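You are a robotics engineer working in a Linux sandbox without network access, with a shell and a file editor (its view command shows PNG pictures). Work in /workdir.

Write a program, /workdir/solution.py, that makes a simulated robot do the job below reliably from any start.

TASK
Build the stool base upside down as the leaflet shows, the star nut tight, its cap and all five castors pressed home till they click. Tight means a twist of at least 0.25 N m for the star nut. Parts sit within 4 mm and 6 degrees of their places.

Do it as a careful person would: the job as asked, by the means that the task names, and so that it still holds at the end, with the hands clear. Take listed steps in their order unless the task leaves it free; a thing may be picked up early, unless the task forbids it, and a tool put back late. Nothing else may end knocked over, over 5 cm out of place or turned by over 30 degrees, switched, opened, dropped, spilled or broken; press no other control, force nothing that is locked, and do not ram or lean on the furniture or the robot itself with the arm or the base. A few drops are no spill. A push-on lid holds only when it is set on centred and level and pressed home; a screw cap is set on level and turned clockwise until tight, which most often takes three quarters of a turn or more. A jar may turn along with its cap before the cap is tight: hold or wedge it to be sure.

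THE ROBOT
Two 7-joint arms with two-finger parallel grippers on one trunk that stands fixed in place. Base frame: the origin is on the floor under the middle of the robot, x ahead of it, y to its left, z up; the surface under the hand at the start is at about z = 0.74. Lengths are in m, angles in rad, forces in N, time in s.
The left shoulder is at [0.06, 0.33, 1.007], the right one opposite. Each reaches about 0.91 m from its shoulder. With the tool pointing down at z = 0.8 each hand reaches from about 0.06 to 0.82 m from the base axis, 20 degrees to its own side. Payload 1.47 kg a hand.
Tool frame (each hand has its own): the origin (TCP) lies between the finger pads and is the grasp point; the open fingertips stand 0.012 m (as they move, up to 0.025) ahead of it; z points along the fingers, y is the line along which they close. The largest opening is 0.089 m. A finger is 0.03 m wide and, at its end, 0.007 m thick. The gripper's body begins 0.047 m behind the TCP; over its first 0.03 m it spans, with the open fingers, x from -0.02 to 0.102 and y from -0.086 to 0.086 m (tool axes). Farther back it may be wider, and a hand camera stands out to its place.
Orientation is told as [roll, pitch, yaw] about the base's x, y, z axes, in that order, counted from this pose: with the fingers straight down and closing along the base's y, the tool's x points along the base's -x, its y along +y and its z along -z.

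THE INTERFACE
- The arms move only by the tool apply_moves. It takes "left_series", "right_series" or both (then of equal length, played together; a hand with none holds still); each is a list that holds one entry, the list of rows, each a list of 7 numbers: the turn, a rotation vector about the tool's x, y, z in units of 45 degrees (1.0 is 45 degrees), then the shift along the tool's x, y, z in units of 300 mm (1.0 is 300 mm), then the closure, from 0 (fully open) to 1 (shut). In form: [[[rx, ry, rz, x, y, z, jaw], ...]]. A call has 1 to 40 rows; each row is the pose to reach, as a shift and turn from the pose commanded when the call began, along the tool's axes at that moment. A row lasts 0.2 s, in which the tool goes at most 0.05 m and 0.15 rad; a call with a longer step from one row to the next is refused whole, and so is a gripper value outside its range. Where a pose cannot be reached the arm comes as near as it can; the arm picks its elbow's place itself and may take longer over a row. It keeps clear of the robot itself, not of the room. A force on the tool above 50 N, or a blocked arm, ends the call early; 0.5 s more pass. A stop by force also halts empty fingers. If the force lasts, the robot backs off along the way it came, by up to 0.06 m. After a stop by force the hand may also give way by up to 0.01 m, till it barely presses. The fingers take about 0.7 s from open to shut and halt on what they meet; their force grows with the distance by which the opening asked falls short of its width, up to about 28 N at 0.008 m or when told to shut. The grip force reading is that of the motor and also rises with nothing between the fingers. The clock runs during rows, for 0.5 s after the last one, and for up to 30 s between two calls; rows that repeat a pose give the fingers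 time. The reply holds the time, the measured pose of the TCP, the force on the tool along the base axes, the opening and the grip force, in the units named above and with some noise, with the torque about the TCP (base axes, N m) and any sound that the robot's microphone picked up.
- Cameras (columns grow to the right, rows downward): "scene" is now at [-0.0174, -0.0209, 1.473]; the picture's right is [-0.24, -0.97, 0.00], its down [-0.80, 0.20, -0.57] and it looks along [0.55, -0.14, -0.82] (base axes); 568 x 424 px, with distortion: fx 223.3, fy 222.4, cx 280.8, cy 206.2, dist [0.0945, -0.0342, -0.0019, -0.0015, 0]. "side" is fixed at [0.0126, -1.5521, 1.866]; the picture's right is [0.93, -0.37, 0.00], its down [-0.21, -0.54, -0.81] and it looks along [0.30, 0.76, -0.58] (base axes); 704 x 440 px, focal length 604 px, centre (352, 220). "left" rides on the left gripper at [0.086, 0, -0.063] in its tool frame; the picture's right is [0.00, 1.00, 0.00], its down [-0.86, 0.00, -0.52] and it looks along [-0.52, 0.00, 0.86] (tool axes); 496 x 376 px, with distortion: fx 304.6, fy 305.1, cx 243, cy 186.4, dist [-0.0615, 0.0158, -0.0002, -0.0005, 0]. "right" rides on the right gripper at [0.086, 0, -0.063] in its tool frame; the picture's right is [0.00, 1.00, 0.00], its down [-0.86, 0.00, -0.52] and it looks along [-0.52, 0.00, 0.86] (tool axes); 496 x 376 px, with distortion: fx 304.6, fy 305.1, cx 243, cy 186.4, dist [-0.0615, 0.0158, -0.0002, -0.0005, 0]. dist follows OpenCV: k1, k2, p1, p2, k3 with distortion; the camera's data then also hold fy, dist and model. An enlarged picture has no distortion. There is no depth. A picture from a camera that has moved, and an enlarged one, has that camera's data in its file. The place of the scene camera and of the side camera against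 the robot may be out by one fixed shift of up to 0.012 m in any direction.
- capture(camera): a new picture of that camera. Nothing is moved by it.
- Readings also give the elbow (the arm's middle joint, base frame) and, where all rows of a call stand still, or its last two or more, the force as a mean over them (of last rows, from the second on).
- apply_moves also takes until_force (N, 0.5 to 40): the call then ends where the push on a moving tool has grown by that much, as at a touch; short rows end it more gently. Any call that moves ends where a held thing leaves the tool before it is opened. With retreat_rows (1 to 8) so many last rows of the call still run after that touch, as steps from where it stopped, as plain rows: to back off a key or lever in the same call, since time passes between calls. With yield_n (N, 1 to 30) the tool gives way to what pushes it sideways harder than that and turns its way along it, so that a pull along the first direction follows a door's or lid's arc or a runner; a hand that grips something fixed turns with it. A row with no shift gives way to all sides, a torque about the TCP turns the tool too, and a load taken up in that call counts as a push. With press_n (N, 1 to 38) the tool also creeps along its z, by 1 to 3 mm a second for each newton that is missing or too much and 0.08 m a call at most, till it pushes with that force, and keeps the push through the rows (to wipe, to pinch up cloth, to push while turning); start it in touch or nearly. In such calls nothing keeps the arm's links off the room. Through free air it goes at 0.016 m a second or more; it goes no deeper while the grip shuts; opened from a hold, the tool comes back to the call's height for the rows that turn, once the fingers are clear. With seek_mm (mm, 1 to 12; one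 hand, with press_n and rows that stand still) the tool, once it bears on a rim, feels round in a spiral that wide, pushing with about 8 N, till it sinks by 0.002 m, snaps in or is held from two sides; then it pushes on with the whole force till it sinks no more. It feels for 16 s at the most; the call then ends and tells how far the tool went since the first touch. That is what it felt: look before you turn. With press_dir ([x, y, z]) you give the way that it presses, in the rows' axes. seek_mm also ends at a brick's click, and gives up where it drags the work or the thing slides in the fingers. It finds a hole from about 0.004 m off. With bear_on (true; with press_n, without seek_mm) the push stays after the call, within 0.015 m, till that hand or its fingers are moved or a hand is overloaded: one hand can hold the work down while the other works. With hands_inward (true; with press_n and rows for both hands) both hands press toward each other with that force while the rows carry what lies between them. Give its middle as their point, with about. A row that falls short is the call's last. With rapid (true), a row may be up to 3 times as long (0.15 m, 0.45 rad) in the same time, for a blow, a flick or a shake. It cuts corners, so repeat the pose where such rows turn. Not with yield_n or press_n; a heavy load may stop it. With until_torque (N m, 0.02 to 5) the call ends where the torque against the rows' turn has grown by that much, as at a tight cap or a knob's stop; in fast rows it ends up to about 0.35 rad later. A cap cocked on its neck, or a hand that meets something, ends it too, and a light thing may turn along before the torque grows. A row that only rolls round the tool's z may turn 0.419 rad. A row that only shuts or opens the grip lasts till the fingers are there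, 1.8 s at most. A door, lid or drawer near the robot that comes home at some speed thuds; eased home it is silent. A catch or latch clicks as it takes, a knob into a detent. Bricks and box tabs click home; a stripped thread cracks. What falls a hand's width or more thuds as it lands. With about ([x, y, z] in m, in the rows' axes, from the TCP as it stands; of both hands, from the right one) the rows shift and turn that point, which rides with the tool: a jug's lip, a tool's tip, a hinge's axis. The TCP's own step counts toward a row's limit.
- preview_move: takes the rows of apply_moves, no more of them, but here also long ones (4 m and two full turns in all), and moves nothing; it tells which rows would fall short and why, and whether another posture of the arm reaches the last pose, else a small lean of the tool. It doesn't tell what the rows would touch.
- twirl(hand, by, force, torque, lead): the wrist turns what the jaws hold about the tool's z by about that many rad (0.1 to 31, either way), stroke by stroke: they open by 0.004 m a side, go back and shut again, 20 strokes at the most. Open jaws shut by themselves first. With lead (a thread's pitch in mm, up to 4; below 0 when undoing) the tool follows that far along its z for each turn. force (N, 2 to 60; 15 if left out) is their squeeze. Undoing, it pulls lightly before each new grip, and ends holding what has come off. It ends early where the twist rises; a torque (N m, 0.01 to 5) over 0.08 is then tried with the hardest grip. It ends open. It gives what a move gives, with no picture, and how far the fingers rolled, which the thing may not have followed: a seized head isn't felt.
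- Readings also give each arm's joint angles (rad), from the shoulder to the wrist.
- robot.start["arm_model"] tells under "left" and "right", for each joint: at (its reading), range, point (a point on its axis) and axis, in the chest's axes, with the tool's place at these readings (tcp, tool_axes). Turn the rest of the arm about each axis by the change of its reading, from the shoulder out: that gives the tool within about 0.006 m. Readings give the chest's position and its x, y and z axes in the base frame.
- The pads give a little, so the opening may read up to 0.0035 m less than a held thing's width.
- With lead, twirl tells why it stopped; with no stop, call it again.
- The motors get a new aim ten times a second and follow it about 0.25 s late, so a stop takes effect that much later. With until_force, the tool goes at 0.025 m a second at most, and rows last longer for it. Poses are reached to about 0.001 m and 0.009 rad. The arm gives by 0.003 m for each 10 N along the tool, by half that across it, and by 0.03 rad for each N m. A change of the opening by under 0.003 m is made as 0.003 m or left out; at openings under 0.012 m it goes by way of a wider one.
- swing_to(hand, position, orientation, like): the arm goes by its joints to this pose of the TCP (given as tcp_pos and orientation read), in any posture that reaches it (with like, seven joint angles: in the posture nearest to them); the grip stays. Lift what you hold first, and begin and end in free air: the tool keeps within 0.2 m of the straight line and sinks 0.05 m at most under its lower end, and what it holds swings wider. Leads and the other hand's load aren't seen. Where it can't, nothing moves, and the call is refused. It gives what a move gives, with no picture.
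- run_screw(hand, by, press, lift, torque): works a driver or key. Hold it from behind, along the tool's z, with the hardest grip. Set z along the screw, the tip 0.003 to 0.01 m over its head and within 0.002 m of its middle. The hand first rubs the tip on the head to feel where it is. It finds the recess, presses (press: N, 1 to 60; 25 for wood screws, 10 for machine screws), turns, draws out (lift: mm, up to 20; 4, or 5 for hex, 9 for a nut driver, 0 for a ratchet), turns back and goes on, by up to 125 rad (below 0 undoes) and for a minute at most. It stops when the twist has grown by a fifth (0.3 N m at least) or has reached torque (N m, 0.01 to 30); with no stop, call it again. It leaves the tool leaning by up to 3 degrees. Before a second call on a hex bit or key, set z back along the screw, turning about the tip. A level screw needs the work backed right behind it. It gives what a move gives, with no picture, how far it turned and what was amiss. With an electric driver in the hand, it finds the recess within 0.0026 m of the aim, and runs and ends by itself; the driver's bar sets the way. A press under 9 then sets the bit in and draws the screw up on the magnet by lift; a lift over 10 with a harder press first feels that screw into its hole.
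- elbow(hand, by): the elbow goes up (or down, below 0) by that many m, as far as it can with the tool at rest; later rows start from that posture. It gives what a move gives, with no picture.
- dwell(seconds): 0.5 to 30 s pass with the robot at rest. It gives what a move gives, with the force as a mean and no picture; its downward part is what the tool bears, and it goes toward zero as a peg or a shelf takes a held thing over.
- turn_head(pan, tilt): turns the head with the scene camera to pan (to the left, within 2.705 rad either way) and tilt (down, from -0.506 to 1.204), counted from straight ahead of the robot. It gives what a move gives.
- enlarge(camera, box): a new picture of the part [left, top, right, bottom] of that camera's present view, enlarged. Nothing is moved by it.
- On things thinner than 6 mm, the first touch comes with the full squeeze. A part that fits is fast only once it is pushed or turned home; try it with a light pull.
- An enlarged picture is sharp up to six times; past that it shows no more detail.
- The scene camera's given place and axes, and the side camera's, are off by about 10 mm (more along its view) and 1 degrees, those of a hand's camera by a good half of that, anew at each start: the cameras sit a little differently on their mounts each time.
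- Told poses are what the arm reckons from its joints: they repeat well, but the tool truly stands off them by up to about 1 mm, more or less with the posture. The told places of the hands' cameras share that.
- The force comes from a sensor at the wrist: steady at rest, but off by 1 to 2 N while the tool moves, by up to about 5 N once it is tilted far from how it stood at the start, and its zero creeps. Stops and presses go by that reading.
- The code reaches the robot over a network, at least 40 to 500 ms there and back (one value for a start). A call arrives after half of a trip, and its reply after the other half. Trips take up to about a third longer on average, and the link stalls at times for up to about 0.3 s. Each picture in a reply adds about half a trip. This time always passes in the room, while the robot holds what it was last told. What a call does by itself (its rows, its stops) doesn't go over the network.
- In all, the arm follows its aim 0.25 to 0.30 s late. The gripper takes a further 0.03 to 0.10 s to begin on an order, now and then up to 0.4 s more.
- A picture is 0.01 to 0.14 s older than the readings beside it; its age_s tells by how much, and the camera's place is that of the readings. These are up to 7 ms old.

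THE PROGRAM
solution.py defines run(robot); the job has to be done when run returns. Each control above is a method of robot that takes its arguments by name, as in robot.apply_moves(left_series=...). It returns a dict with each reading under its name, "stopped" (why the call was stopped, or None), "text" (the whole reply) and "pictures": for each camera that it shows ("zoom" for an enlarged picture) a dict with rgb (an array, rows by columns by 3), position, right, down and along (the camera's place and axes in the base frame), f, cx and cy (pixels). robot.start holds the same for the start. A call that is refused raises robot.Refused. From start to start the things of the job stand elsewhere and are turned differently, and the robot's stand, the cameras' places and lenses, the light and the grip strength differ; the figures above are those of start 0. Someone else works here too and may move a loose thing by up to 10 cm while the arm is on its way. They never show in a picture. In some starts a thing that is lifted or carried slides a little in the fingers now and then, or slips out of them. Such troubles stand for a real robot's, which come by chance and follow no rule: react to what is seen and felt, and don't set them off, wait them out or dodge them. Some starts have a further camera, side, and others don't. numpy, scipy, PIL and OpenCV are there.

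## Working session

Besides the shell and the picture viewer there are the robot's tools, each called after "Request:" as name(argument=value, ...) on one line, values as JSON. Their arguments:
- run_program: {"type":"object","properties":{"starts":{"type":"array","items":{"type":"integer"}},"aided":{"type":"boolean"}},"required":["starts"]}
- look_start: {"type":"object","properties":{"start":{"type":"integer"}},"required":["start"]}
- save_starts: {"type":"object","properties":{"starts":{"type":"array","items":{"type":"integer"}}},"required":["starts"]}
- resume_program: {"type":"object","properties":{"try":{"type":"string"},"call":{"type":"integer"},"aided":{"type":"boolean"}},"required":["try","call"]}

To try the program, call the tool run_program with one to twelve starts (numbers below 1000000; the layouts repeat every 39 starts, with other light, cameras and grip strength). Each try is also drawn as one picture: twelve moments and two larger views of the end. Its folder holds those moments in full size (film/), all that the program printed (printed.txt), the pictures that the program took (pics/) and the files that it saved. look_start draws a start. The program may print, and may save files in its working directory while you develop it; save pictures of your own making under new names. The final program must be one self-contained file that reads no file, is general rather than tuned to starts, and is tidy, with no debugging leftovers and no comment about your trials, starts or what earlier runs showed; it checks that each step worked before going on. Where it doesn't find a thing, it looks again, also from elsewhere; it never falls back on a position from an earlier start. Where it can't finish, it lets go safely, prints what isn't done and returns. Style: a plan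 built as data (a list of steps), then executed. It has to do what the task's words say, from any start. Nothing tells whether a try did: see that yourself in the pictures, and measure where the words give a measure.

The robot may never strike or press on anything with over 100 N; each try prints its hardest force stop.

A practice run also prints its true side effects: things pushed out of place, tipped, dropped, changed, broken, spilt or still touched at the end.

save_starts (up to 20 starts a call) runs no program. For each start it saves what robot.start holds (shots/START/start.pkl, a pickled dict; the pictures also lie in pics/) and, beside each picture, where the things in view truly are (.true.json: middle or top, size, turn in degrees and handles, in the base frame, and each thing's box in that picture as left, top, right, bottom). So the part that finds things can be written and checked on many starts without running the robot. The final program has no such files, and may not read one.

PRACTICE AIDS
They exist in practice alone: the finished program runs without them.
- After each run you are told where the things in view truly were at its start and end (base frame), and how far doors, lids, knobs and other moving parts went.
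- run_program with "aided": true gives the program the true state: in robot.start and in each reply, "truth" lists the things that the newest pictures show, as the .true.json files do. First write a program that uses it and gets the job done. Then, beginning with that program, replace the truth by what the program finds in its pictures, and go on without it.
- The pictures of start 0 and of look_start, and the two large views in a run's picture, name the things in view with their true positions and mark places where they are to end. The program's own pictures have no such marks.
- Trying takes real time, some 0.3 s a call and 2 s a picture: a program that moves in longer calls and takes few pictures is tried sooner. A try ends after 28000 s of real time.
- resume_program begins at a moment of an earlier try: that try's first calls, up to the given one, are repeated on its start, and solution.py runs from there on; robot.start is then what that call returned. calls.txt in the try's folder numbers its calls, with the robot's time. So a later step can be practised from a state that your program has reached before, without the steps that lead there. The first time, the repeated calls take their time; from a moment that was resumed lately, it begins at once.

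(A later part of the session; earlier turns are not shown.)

```bash
cd /workdir/dev; ls; wc -l src/*.py
```

```text
a1.png
a2.png
a3.png
a4.png
a5.png
base0.py
build.py
dv.py
e1.py
e2.py
e3.py
e4.py
e5.py
e6.py
ed.py
exp1.py
exp2.py
exp3.py
exp4.py
exp5.py
exp_lib.py
final.py
lg.py
m.png
m1.png
m2.png
meas.py
meas1.pkl
meas2.py
mont.py
p1.py
p2.py
p3.py
presses.pkl
rect.py
sh.py
src
src_old2
src_old3
src_old4
src_old5
src_old6
src_old7
src_old8
src_old9
t.log
t.py
t2.py
t_285.py
t_68.py
t_a.py
t_cap.py
t_comp.py
t_comp2.py
t_cost.py
t_drag.py
t_drag2.py
t_exam.py
t_exam2.py
t_exam3.py
t_fit.py
t_flip.py
t_flip2.py
t_last.py
t_load.py
t_loadstat.py
t_m.py
t_m2.py
t_mount.py
t_press.py
t_ref.py
t_side.py
t_side2.py
t_side3.py
t_swing.py
t_top.py
t_top2.py
t_wgap.py
truth.py
x_castor.py
x_drag.py
x_flip.py
x_stress.py
x_swing.py
x_wash.py
   127 src/10_head.py
    91 src/15_debug.py
   191 src/20_shapes.py
   234 src/30_vision.py
   335 src/35_bench.py
    83 src/40_arms.py
   290 src/45_hands.py
   348 src/50_plan.py
   279 src/60_seeing.py
   198 src/70_handling.py
   275 src/80_steps.py
    80 src/90_run.py
  2531 total
```

```bash
cd /workdir/dev; cat src/70_handling.py
```

```text
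# ------------------------------------------------------------------------------------------- handling

FIRM_TIP_PINCH = 29.25 * MM     # the washer creeps out of fingertips that stay further apart


class Handler(Lookout):
    """Picks things up and puts them down."""

    def __init__(self, robot):
        super().__init__(robot)
        self.site = None

    def look_at_load(self, arm):
        view = arm.look(arm.load.middle, arm.load.kind.shape.radius + 0.012)
        self.see_load(arm, view)
        return view

    def close_on(self, arm, thing, grasp):
        """Goes down from over a thing and pinches it."""
        goal = thing.pose @ grasp.tool
        grazing = thing.name == "washer" and carry(grasp.tool, [0, 0, finger_reach(grasp.width)])[2] > 0
        arm.jaw = 1 - (grasp.width + 7 * MM if grazing else grasp.opening) / WIDEST
        arm.glide(backed(goal, FEELING_HEIGHT - 0.01), settle=3)
        if arm.move(goal, 0.005, until_force=6)["stopped"] and apart(arm.pose, goal) > 2.5 * MM:
            raise Trouble(f"the fingers met something on their way down to the {thing.name}")
        if grazing:
            self.graze(arm, thing, goal)
        arm.set_gap(0.0)
        if abs(arm.gap + 1 * MM - grasp.width) > 5 * MM:
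            raise Trouble(f"the fingers did not close on the {thing.name}")

    def graze(self, arm, washer, goal):
        """Pinches a washer with the tips sliding on its ground; again, a little turned, till it sits tight."""
        jaw = arm.jaw
        for attempt in len(self.bench.bad_grips) + np.arange(12):
            roll = turn(washer.pose[:3, 2], wrap(7 * DEG * attempt, 30 * DEG))
            arm.move(turned_at(lifted(goal, 1 * MM), roll, washer.middle), settle=2)
            arm.press(2.5, 6, inward=0)
            arm.set_gap(FIRM_TIP_PINCH - 2 * MM)
            if arm.gap < FIRM_TIP_PINCH:
                break
            arm.set_gap((1 - jaw) * WIDEST)

    def pick(self, plan):
        arm, thing, grasp = plan.arm, plan.thing, plan.grasp
        debug("pick", thing.name, arm.name, "cost", plan.cost, "lean", lean_of(thing.pose @ grasp.tool) / DEG, lean_of(grasp.tool) / DEG, "slope", (thing.pose @ grasp.tool)[2, 1], "open", grasp.opening, carry(inv(grasp.tool), np.zeros(3)))
        arm.open_wide()
        self.travel(arm, backed(thing.pose @ grasp.tool, FEELING_HEIGHT))
        view = arm.look(thing.middle, thing.kind.shape.radius + 0.012)
        pose, agreement = fit(alone(thing.kind.shape), thing.pose, [view], SHIFTED, self.bench.bodies(thing))
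        debug("hover", (difference(thing.pose, pose) * 1000).round(2), agreement)
        debug_fit("hover", [view], [(thing.kind.shape, pose)], self.bench.bodies(thing))
        if agreement < 0.4:
            raise Trouble(f"the {thing.name} is no longer where it was")
        thing.pose = pose
        self.bench.bad_grips.append(pose @ grasp.tool)
        self.close_on(arm, thing, grasp)
        arm.load, arm.hold, arm.source = thing, inv(arm.pose) @ pose, pose
        arm.glide(lifted(arm.pose, 0.035), 0.008)
        self.look_at_load(arm)
        self.bench.bad_grips.pop()
        self.draw_in(arm)

    def draw_in(self, arm):
        """Brings a load that hangs near an edge of the bench further in, just clear of what lies there."""
        spot = arm.load.middle[:2]
        inner = GRID[self.bench.inside(SAFE_MARGIN)]
        step = inner[length(inner - spot).argmin()] - spot
        way = np.array([shift(*share * step) @ arm.pose for share in np.linspace(0, 1, 12)])
        rise = max(0.0, 0.008 - self.terrain().headroom(way, arm.bulk(), (10,)).min())
        if length(step) > 0.02 and rise < 0.04 and np.isfinite(arm.reach([lifted(way[-1], rise)], self.terrain(), CRUISE)[1][0]):
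            if rise > 1 * MM:
                arm.glide(lifted(way[0], rise), 0.015, 0)
            arm.glide(lifted(way[-1], rise), 0.02, 0)

    def release(self, arm):
        """Opens the fingers a little, the lower one staying where it is, and draws them away."""
        line = arm.pose[:3, 1]
        arm.load, arm.jaw = None, max(0.0, 1 - (arm.gap + 9 * MM) / WIDEST)
        arm.move(shift(*4.5 * MM * line * line[2]) @ arm.pose, settle=2)
        arm.glide(backed(arm.pose, 0.05), 0.015, 0)

    def set_down(self, arm, goal, anyhow=False):
        """Lowers the load by feel and lets go of it; anyhow, also where it bears on something too early."""
        thing = arm.load
        goal = grounded(thing.kind.shape, goal, self.bench.level)
        self.travel(arm, lifted(goal @ inv(arm.hold), FEELING_HEIGHT))
        with suppress(Trouble):
            self.look_at_load(arm)
        tool = goal @ inv(arm.hold)
        arm.move(lifted(tool, FEELING_HEIGHT - 0.01), 0.01, 0)
        if not arm.move(lifted(tool, 0.008), 0.005, 0, until_force=4)["stopped"]:
            arm.move(lifted(tool, -0.003), 0.0015, until_force=3)
        if arm.pose[2, 3] - tool[2, 3] > 0.012 and not anyhow:
            self.bench.things.append(Thing(thing.kind, goal))
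            raise Trouble(f"the {thing.name} met something on its way down")
        thing.pose, thing.sure = goal, False
        self.release(arm)

    def set_aside(self, thing, useful=None):
        """Moves a thing to a roomy place, the right way up if it can; tells whether there was a way.

        useful tells of a pose whether a thing that lies well already is worth moving there.
        """
        self.make_sure(thing)
        for goals, costs in spare_places(self.bench, self.arms, thing, self.site):
            for _ in range(5):
                plan = plan_transfer(self.arms, thing, goals, self.terrain(thing), False, costs)
                if plan is None:
                    break
                goal = goals[plan.goal]
                debug("aside", thing.name, thing.middle, "->", carry(goal, thing.kind.middle), tilt_of(goal) / DEG)
                if not (useful and thing.lies_well) or useful(grounded(thing.kind.shape, goal, self.bench.level)):
                    self.pick(plan)
                    self.set_down(plan.arm, goal)
                    return True
                costs = costs + 20 * (length(goals[:, :2, 3] - goal[:2, 3]) < 0.06)
        return False

    def finger_on(self, thing, spot, yaws, gap=0.0, step=np.zeros(3)):
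        """Sets fingertips on a spot on top of a thing, free to go on by a step; returns the arm, if one can."""
        tools = np.array([tool_at(spot, yaw, lean * DEG) @ shift(z=-finger_reach(gap))
                          for yaw in yaws for lean in (0, 12, 24)])
        terrain, over = self.terrain(thing), shift(z=0.045) @ tools
        costs = 4 * lean_of(tools) + self.terrain().crowding(over, [gap]) + np.array(
            [arm.reach(over, terrain, 0.03)[1] + arm.reach(shift(*step) @ tools, terrain)[1] for arm in self.arms])
        for share in np.linspace(0, 1, 9) if step.any() else ():
            costs += 0.1 * terrain.crowding(shift(*share * step) @ tools, [gap])
        if np.isinf(costs.min()):
            return None
        hand, best = np.unravel_index(costs.argmin(), costs.shape)
        arm = self.arms[hand]
        self.travel(arm, over[best])
        arm.set_gap(gap)
        arm.sounds = ""
        if not arm.move(lifted(tools[best], -0.01), 0.003, until_force=3)["stopped"]:
            raise Trouble(f"the fingers did not meet the {thing.name}")
        return arm

    def drag(self, thing):
        """Draws a thing along the bench by its top, to where it has more room; tells whether there was a way."""
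        start, step = thing.middle, step_into_open(self.bench, self.arms, thing)
        top = relief([thing.body], self.bench.level)[length(GRID - start[:2]) < 0.015].max()
        yaws = heading(thing.pose[:3, 0]) + np.array([45, 90, 135, -45, -90, -135]) * DEG
        arm = step.any() and self.finger_on(thing, np.append(start[:2], top), yaws, step=step)
        debug("drag", thing.name, start, step, arm and arm.name)
        if not arm:
            return False
        arm.move(shift(*step) @ arm.pose, 0.004, press_n=5, press_dir=(-arm.pose[2, :3]).tolist())
        arm.glide(lifted(arm.pose, 0.04), 0.01)
        thing.pose, thing.sure = shift(*step) @ thing.pose, False
        self.make_sure(thing, arm)
        return True

    def thin_out(self, thing, distance):
        """Takes a loose neighbour from within this distance of a thing; tells whether there was a way."""
        around = footprint([thing.body], distance)
        neighbours = [other for other in self.bench.things
                      if other.free and other is not thing and (footprint([other.body]) & around).any()]
        return any(self.set_aside(other, lambda pose: not (footprint([(other.kind.shape, pose)]) & around).any())
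                   for other in sorted(neighbours, key=lambda other: length(other.middle - thing.middle)))

    def shift_away(self, thing, useful=None):
        """Sets a thing aside, or else makes room round it for the fingers."""
        if not (self.set_aside(thing, useful) or self.thin_out(thing, 0.03) or self.drag(thing)
                or self.thin_out(thing, 0.08)):
            raise Trouble(f"there is no way to take hold of the {thing.name}")

    def put_back(self, arm):
        """Gets rid of the load, at a roomy place or else where it came from."""
        terrain = self.terrain()
        for goals, costs in spare_places(self.bench, self.arms, arm.load, self.site):
            tools = shift(z=SHORT_DROP) @ goals @ inv(arm.hold)
            usable = np.flatnonzero(lean_of(tools) < MOST_LEAN)[:600]
            if len(usable):
                costs = (costs + lean_of(tools))[usable] + terrain.crowding(tools[usable], (arm.gap, arm.gap + 9 * MM))
                costs += arm.reach(tools[usable], terrain, CRUISE)[1]
                if np.isfinite(costs.min()):
                    return self.set_down(arm, goals[usable[costs.argmin()]], anyhow=True)
        self.set_down(arm, arm.source, anyhow=True)

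    def free_hands(self):
        """Lets go of what stands on the bench, lifts both hands and puts down what they carry."""
        for arm in self.arms:
            if not arm.load and arm.jaw == 1:
                arm.set_gap(arm.gap + 9 * MM)
            if arm.pose[2, 3] < self.bench.level + 0.16:
                arm.move((lifted if arm.load else backed)(arm.pose, 0.06), 0.01)
            if not arm.load:
                arm.unwind()
        for arm in sorted(self.arms, key=lambda arm: arm.pose[2, 3]):
            if not arm.load:
                self.park(arm)
        for arm in self.arms:
            if arm.load:
                self.put_back(arm)
```

```bash
cd /workdir/dev; cat src/50_plan.py
```

```text
# ------------------------------------------------------------------------------------------- planning

SLOTS = [turn(Z, 72 * DEG * k) @ shift(0.120) for k in range(5)]
STACK = {"plate": 38 * MM, "washer": 51 * MM, "nut": 53.5 * MM, "cap": 68.5 * MM}
SOCKET = np.array([75, 0, 30]) * MM
STEM_ROOT = np.array([17, 0, -33]) * MM
# The point with which each part enters the assembly, and how far it then sinks.
MOUTH = {"leg": np.array([-80, 0, 7]) * MM, "castor": np.array([17, 0, -53]) * MM, **dict.fromkeys(STACK, np.zeros(3))}
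ENTRY = {"leg": 31 * MM, "castor": 20 * MM, **{name: 76 * MM - height for name, height in STACK.items()}}
PUSH_FITS = ("cap", "castor")
TURNING_HAND = Shape([drum(112, 0, 420)])       # the space that a hand sweeps as it turns the nut
SAFE_MARGIN = 0.12          # loads are carried and set down this far inside the bench's edge, where they can be
MOST_LEAN = 62 * DEG        # of the fingers, from straight down
SHORT_DROP = 7 * MM         # a thing that is set down tilted may fall this far, as the fingers meet the bench first
WASHER_DROP = 0.01          # the fingertips reach under the washer, so it is let go up to this high over its seat


def spun_like(place, pose, pivot):
    """A place, turned about the upright line through a pivot so that it heads like a pose."""
    return turned_at(place, turn(Z, rotvec(pose @ inv(place))[2]), carry(place, pivot))


def places_for(name, bench):
    """The poses, in the hub's frame, that the next part of a kind may take."""
    fitted = bench.fitted(name)
    if name == "leg":
        return [slot for slot in SLOTS if all(apart(slot, leg.place) > 0.05 for leg in fitted)]
    if name == "castor":
        sockets = [carry(leg.place, SOCKET) for leg in bench.all("leg")]
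        return [shift(*socket) @ turn(Z, yaw) @ shift(*-STEM_ROOT) for socket in sockets
                for yaw in np.arange(0, 360, 20) * DEG
                if all(length(carry(castor.place, STEM_ROOT) - socket) > 0.05 for castor in fitted)]
    return [shift(z=STACK[name]) @ turn(Z, yaw) for yaw in np.arange(0, 360, 20) * DEG]


def home_place(thing):
    """The place of a fitted part once it is all the way down."""
    name, mouth = thing.name, MOUTH[thing.name]
    height = {"leg": 0.0, "castor": SOCKET[2] - STEM_ROOT[2], **STACK}[name] + mouth[2]
    return lifted(thing.place, height - carry(thing.place, mouth)[2])


def pinches(thing):
    """Ways to pinch a thing, in its frame and in mm: middle, closing line, width, points of contact, cost."""
    def patch(u, us, v, vs):
        return np.array([a * u + b * v for a in us for b in vs])

    name, up = thing.name, thing.pose[2, :3]
    if name == "leg":
        found = []
        for x in (-40, -28, -15, 0, 15, 30, 42):
            width, height, cost, along = 29 - 0.063 * x, 31.3 - 0.0965 * x, abs(x + 20) / 50, range(-14, 15, 4)
            found += [([x, 0, height - 5.8 if up[2] > 0 else 7], Y, width, patch(X, along, Z, range(-8, 6, 2)), cost),
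                      ([x, 11 * np.sign(up[1]), height / 2], Z, height, patch(X, along, Y, range(-3, 4)), cost)]
        return found
    if name == "castor":
        found = [([0, 0, 0], Y, 47, patch(X, range(-12, 13, 4), Z, range(-12, 13, 4)), 0.2)] * int(abs(up[1]) < 0.7)
        for angle in np.arange(0, 180, 15) * DEG:
            line = turn(Y, angle)[:3, 0]
            for offset in (0, 8 * np.sign(up[1])):
                found.append(([0, offset, 0], line, 51, patch(Y, np.arange(-21, 22, 3) - offset, X, [0]),
                              0.02 * abs(offset)))
        return found + [([17, 0, -43], line, 10, patch(Z, range(-8, 9, 2), X, [0]), 5.0) for line in (X, Y)]
    width, low, high = {"hub": (10, 50, 75), "plate": (40, 3, 13), "washer": (30, 0, 2), "nut": (42, 6, 14),
                        "cap": (18, 0, 8.7)}[name]
    contact = patch(Z, np.linspace(low - high, high - low, 9) / 2, X, [0])
    if name == "nut":
        found = []
        for lobe, across in (turn(Z, a)[:3, :2].T for a in np.arange(0, 360, 72) * DEG):
            found += [(1.1 * lobe + 10 * Z, lobe, width, patch(Z, range(-4, 5), across, [-9, 9]), 0.0),
                      (4.5 * lobe + 9.5 * Z, across, width + 1, patch(Z, range(-4, 5), lobe, [-1, 1]), 2.5)]
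        return found
    level = heading(np.cross(up, Z)) if abs(up[2]) < 0.99 else 0.0
    return [([0, 0, (low + high) / 2], turn(Z, level + a)[:3, 0], width, contact, 0.0)
            for a in np.arange(0, 180, 20) * DEG]


@dataclass
class Grasp:
    tool: np.ndarray        # the tool's pose in the thing's frame
    width: float
    opening: float
    cost: float


def hand_poses(thing, middle, line, width, contact):
    """Tool poses, in a thing's frame, that lay the pads on a pinch; their costs, and which are much alike."""
    up = thing.pose[2, :3]
    down = unit(line * (line @ up) - up)
    if thing.kind.period < 360 and abs(up[2]) > 0.7:
        down = -np.sign(up[2]) * Z
    tools, costs, sorts = [], [], []
    leans = (15, 30, 38) if thing.name == "nut" else (15, 30, 45, 55)
    for sign, lean in itertools.product((1, -1), (0, *np.outer(leans, (1, -1)).ravel())):
        axes = frame(np.multiply(middle, MM), np.cross(sign * line, down), sign * line, down) @ turn(Y, lean * DEG)
        local = contact @ axes[:3, :3]
        for depth, side in itertools.product((0, 1, 2, 3.5, 5, 8, 12, 17), (0, 6, -6, 9, -9, 12, -12) if lean else (0,)):
            held = ((local[:, 2] < depth - 0.5) & (np.abs(local[:, 0] + side) < 14.5)).mean()
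            if held > (0.2 if thing.name == "washer" else 0.35) and depth < local[:, 2].max() + 7:
                tools.append(axes @ shift(-side * MM, 0, depth * MM - finger_reach(width * MM)))
                costs.append(2 * (1 - held) + 0.02 * abs(side) + 0.4 / (depth + 1))
                sorts.append((sign, lean, depth, side) if thing.name == "cap" else (sign, lean))
    return np.array(tools), np.array(costs), sorts


def grasps(thing, terrain):
    """The grasps of a thing that are clear of it and of all else, also on the hand's way to them."""
    found, own = [], Terrain(Bench(0.0))
    for middle, line, width, contact, cost in pinches(thing):
        slope = abs(line @ thing.pose[2, :3])
        if slope > 0.73:
            continue
        tools, costs, sorts = hand_poses(thing, middle, line, width, contact)
        if not len(tools):
            continue
        poses = thing.pose @ tools
        squared = turned_at(thing.pose, swing(way_out(poses[0]), Z), thing.middle)
        own.maps[0] = relief([(thing.kind.shape, squared)], 0.0)
        best, openings = np.full(len(tools), np.inf), np.zeros(len(tools))
        for spare, extra in ((14, 0.0), (7, 0.5)):
            gaps = (width + 5) * MM, (width + spare) * MM
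            fingers = np.vstack([points for gap in gaps for points in hand_points(round(gap / MM))])
            crowding = extra + terrain.crowding(poses, gaps)
            if slope > 0.1:
                crowding = np.maximum(crowding, terrain.crowding(shift(*0.025 * way_out(poses[0])) @ poses, gaps))
            crowding[own.headroom(squared @ tools, fingers, (0,))[0] < 0.5 * MM] = np.inf
            openings[crowding < best] = gaps[1]
            best = np.minimum(best, crowding)
        costs, taken = costs + best + cost + 3 * slope + shunning(poses, terrain.bad_grips, 0.025), set()
        for k in np.argsort(costs):
            if np.isfinite(costs[k]) and sorts[k] not in taken:
                taken.add(sorts[k])
                found.append(Grasp(tools[k], width * MM, openings[k], costs[k]))
    return found


def rolled(options, leg, terrain):
    """Grasps over a leg's edges, for where it lies too far off for the hand to stand square over it."""
    found = [Grasp(turned_at(grasp.tool, turn(X, roll * DEG), carry(grasp.tool, [0, 0, 0.015])),
                   grasp.width + 0.14 * abs(roll) * MM, grasp.width + 26 * MM, grasp.cost + abs(roll) / 8)
             for grasp in options for roll in (10, -10, 17, -17, 24, -24)]
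    return [grasp for grasp in found
            if np.isfinite(terrain.crowding([leg.pose @ grasp.tool], (grasp.width + 5 * MM, grasp.opening))[0])]


def lean_of(tools):
    """The angle between the fingers and straight down."""
    return np.arccos(np.clip(-tools[..., 2, 2], -1, 1))


def fitting_cost(name, grasp):
    """How ill a grasp suits the fitting of a part; infinite where it will not do."""
    lean = lean_of(grasp.tool)
    if name == "leg":
        slot_off_view = np.arccos(unit(carry(inv(grasp.tool @ CAMERA_MOUNT), [-0.085, 0, 0]))[2]) - 26 * DEG
        unfit = lean > 35 * DEG or grasp.tool[0, 0] > 0 or slot_off_view > 15 * DEG
        return np.inf if unfit else 2 * lean + 5 * max(slot_off_view, 0)
    if name == "castor":
        sight = unit(carry(grasp.tool, CAMERA_MOUNT[:3, 3]) - MOUTH[name])
        beside_stem = MOUTH[name] + 6 * MM * unit(sight * [1, 1, 0]) + 8 * MM * Z
        hidden = np.isfinite(CASTOR.entry(beside_stem[None], sight[None], -1 * MM)[0]) or sight[2] < 0.2
        return np.inf if lean > 62 * DEG or hidden or grasp.width < 0.02 else 1.2 * lean + 3 * abs(grasp.tool[2, 1])
    if name == "cap" and carry(grasp.tool, hand_points(18)[0])[:, 2].min() < 1.5 * MM:
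        return np.inf
    return np.inf if lean > {"nut": 1, "cap": 17}.get(name, 32) * DEG else 3 * lean


@dataclass
class Transfer:
    arm: Arm
    thing: Thing
    grasp: Grasp
    goal: int       # index into the goals that were offered
    cost: float


def plan_transfer(arms, thing, goals, terrain, fitting, goal_costs=0.0):
    """The best hand, grasp and goal for taking a thing to one of some poses, or None."""
    if not len(goals):
        return None
    options = [replace(grasp, cost=grasp.cost + (fitting_cost(thing.name, grasp) if fitting else 0))
               for grasp in grasps(thing, terrain)]
    options = [grasp for grasp in options if np.isfinite(grasp.cost)]
    goals = shift(z=WASHER_DROP * (thing.name == "washer")) @ np.asarray(goals)
    best = best_transfer(arms, thing, options, goals, goal_costs, terrain)
    if best is None and thing.name == "leg" and not fitting:
        return best_transfer(arms, thing, rolled(options, thing, terrain), goals, goal_costs, terrain)
    return best


def best_transfer(arms, thing, options, goals, goal_costs, terrain):
    best = None
    for arm in arms if options else []:
        picks = thing.pose @ np.array([grasp.tool for grasp in options])
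        costs = arm.reach(picks, terrain, CRUISE)[1] + [grasp.cost for grasp in options] + 0.6 * lean_of(picks)
        pairs = []
        for k in np.argsort(costs):
            if np.isinf(costs[k]) or len({pair[1] for pair in pairs}) == 40:
                break
            places = goals @ options[k].tool
            usable = np.flatnonzero(lean_of(places) < MOST_LEAN + 8 * DEG * (thing.name == "nut"))[:300]
            if len(usable):
                gaps = options[k].width, options[k].width + 8 * MM
                total = costs[k] + (0.6 * lean_of(places) + goal_costs)[usable] + terrain.crowding(places[usable], gaps)
                pairs += [(cost, k, goal) for cost, goal in zip(total, usable) if np.isfinite(cost)]
        pairs.sort()
        for start in range(0, min(len(pairs), 600), 150):
            batch = pairs[start:start + 150]
            if best and batch[0][0] >= best.cost:
                break
            strains = arm.reach([goals[goal] @ options[k].tool for _, k, goal in batch], terrain, CRUISE)[1]
            for (cost, k, goal), strain in zip(batch, strains):
                if cost + strain < (best.cost if best else np.inf):
                    best = Transfer(arm, thing, options[k], goal, cost + strain)
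    return best


def plan_tightening(bench, arms):
    """The hand that is to turn the nut and the side of its camera; the leg that the other holds, and how."""
    hub, terrain = bench.hub.pose, Terrain(bench)
    holds = []
    for leg in bench.all("leg"):
        around = Terrain(bench, leg, extra=[(TURNING_HAND, hub)])
        holds += [(leg, grasp) for grasp in grasps(leg, around) if grasp.tool[0, 3] > 0.025]
    yaws = np.arange(0, 360, 30) * DEG
    choices = []
    for turner, holder in (arms, arms[::-1]) if holds else []:
        joints, strain = turner.reach([tool_at(hub[:3, 3] + 0.085 * Z, yaw) for yaw in yaws], terrain, 0.05)
        postures, costs = holder.reach([leg.pose @ grasp.tool for leg, grasp in holds], terrain, CRUISE)
        turning = turner.chain.links(joints)[strain.argmin()]
        between = length(holder.chain.links(postures)[:, :, None] - turning).min((1, 2))
        costs += strain.min() + [grasp.cost + lean_of(grasp.tool) for _, grasp in holds] + 30 * np.clip(0.26 - between, 0, 1)
        choices.append((costs.min(), turner, yaws[strain.argmin()], *holds[costs.argmin()]))
        debug("tightening", turner.name, costs.min(), between[costs.argmin()], lean_of(choices[-1][-1].tool) / DEG)
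    cost, *choice = min(choices, key=lambda item: item[0], default=(np.inf,))
    if np.isinf(cost):
        raise Trouble("there is no way to hold the base and turn the nut")
    return choice


def star_points():
    """Points along the finished base, in the hub's frame, and the room that each needs round it."""
    radii = np.array([60, 75, 90, 105, 120, 135, 150, 165, 180, 195])
    rooms = np.array([24, 36, 38, 38, 38, 30, 22, 20, 20, 22])
    points = np.vstack([[0, 0, 0], *fivefold([np.outer(radii, X)])])
    return points * MM, np.concatenate([[68], np.tile(rooms, 5)]) * MM


def in_the_way(bench, pose, hub_only=False):
    """The loose parts that lie where a base with its hub in this pose is to be built."""
    points, rooms = star_points()
    count = 1 if hub_only else None

    def hinders(thing):
        if (room_in(~footprint([thing.body]))[cells(carry(pose, points[:count]))] < rooms[:count] - 5 * MM).any():
            return True
        hemmed_in = not hub_only and thing.name != "leg" and length((thing.middle - pose[:3, 3])[:2]) < 0.22
        return hemmed_in and not grasps(thing, Terrain(Bench(bench.level), extra=finished_base(pose)))

    return [thing for thing in bench.things if thing.free and thing.name != "hub" and hinders(thing)]


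def choose_site(bench, arms):
    """Where to build: on the bench, within reach, off the fixtures, with the least to clear away."""
    points, rooms = star_points()
    hub = bench.hub.pose
    x, y, yaw = np.mgrid[0.34:0.70:0.01, -0.24:0.24:0.01, 0:72 * DEG:4 * DEG].reshape(3, -1)
    x, y, yaw = np.append(x, hub[0, 3]), np.append(y, hub[1, 3]), np.append(yaw, heading(hub[:3, 0]))
    spots = (x + 1j * y)[:, None] + np.exp(1j * yaw)[:, None] * (points[:, 0] + 1j * points[:, 1])
    index = cells(np.stack([spots.real, spots.imag], -1))
    cost = np.where(np.arange(len(x)) < len(x) - 1, 1.2, 0.0)
    cost += 100 * np.clip(0.03 - room_in(bench.top)[index].min(1), 0, 1) + 50 * (room_in(bench.top)[index].min(1) < 0.012)
    for arm in arms:
        stretch = np.abs(spots - complex(*arm.chain.points[0, :2]))
        cost += 25 * np.clip(stretch[:, 0] - 0.57, 0, 1) + 10 * np.clip(0.3 - stretch.min(1), 0, 1)
    for thing in bench.things:
        if thing is bench.hub:
            continue
        spare = (room_in(~footprint([thing.body]))[index] - rooms).min(1)
        if thing.kind.loose:
            under_hub = room_in(~footprint([thing.body]))[index[0][:, 0], index[1][:, 0]] < rooms[0]
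            cost += np.where(under_hub | (thing.name != "leg"), 1.0, 0.3) * (spare < 0)
        else:
            wanted = 0.05 if thing.name == "leaflet" else 0.01
            cost += 50 * (spare < -4 * MM) + 1.0 * np.clip(1 - spare / wanted, 0, 2)
    best = cost.argmin()
    debug("site", x[best], y[best], yaw[best] / DEG, cost[best], "stay", cost[-1])
    return shift(x[best], y[best], bench.level) @ turn(Z, yaw[best])


def finished_base(site):
    """The bodies of the hub, its legs and the plate as they will stand."""
    return [(HUB, site), (PLATE, lifted(site, STACK["plate"]))] + [(LEG, site @ slot) for slot in SLOTS]


def out_of_reach(arms):
    """How far each cell lies outside the rings in which the hands work with ease."""
    misses = [np.abs(length(GRID - arm.chain.points[0, :2]) - 0.45) for arm in arms]
    return np.clip(np.min(misses, 0) - 0.08, 0, 1)


def step_into_open(bench, arms, thing):
    """The free step that gives a thing on the bare bench most room and easiest reach; zero if none gains much."""
    distances, yaws = np.arange(0, 0.101, 0.005), np.arange(0, 360, 7.5) * DEG + heading(thing.pose[:3, 0])
    steps = distances[:, None] * np.column_stack([np.cos(yaws), np.sin(yaws), 0 * yaws])[:, None]
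    skin = carry(thing.pose, skin_of(thing.kind.shape))
    index = cells(skin[::len(skin) // 400 + 1] + steps[:, :, None])
    room, on_top = room_in(~footprint(bench.bodies(thing)))[index], room_in(bench.top)[index].min(-1)
    overlap = (room == 0).mean(-1)
    blocked = np.maximum.accumulate(overlap > overlap[:, :1] + 0.015, 1)
    merit = (np.minimum(room, 0.03) - 0.3 * out_of_reach(arms)[index]).mean(-1) - 0.04 * distances
    merit -= 0.05 * np.clip(SAFE_MARGIN - on_top, 0, 1) + np.clip(0.04 - on_top, 0, 1) + blocked
    best = np.unravel_index(merit.argmax(), merit.shape)
    return steps[best] * (merit[best] > merit[0, 0] + 0.002 and skin[:, 2].min() < bench.level + 4 * MM)


def spare_places(bench, arms, thing, site):
    """Roomy poses within easy reach in which a thing may be set aside, and their costs: the best way up first."""
    kind = thing.kind
    taken = footprint(bench.bodies(thing))
    if site is not None:
        taken |= footprint(finished_base(site), 0.012) | (length(GRID - site[:2, 3]) < 0.15)
    on_top, stretch = room_in(bench.top), out_of_reach(arms)
    room = np.minimum(room_in(~taken), on_top + 0.02) * (on_top > 0.015)
    shoulders = np.array([arm.chain.points[0, :2] for arm in arms])
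    merit = np.minimum(room, kind.shape.radius + 0.05) - 0.5 * stretch - 0.05 * length(GRID - thing.middle[:2])
    merit -= 0.2 * np.clip(SAFE_MARGIN - on_top, 0, 1) + (on_top < 0.04)
    spots = []
    for _ in range(14):
        spots.append(np.unravel_index(merit.argmax(), merit.shape))
        merit[length(GRID - GRID[spots[-1]]) < 0.07] = -np.inf
    spins = [0.0] if kind.period == 360 else np.arange(0, 180, kind.period / 4 or 20) * DEG
    ways = [[turn(X, sign * tilt * DEG) @ turn(Z, spin) for sign in (1, -1) for spin in spins] if tilt else [UPRIGHT]
            for tilt in kind.tilts if tilt == kind.tilts[0] or (tilt + 20) * DEG < tilt_of(thing.pose)]
    for rests in ways + [[thing.pose]]:
        poses, costs = [], []
        for spot, rest, yaw in itertools.product(spots, rests, np.arange(0, 360, 30) * DEG):
            pose = kind.resting(rest, *GRID[spot], bench.level + SHORT_DROP * (rest is not UPRIGHT), yaw)
            spare = room[cells(carry(pose, skin_of(kind.shape)))].min()
            if spare > 0.008:
                outward = unit(GRID[spot] - shoulders[length(shoulders - GRID[spot]).argmin()])
                poses.append(pose)
                costs.append(2.5 * max(1 - spare / 0.05, 0) + 12 * stretch[spot] + 0.8 * pose[:2, 2] @ outward
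                             + length(GRID[spot] - thing.middle[:2]))
        if poses:
            yield np.array(poses), np.array(costs)
```

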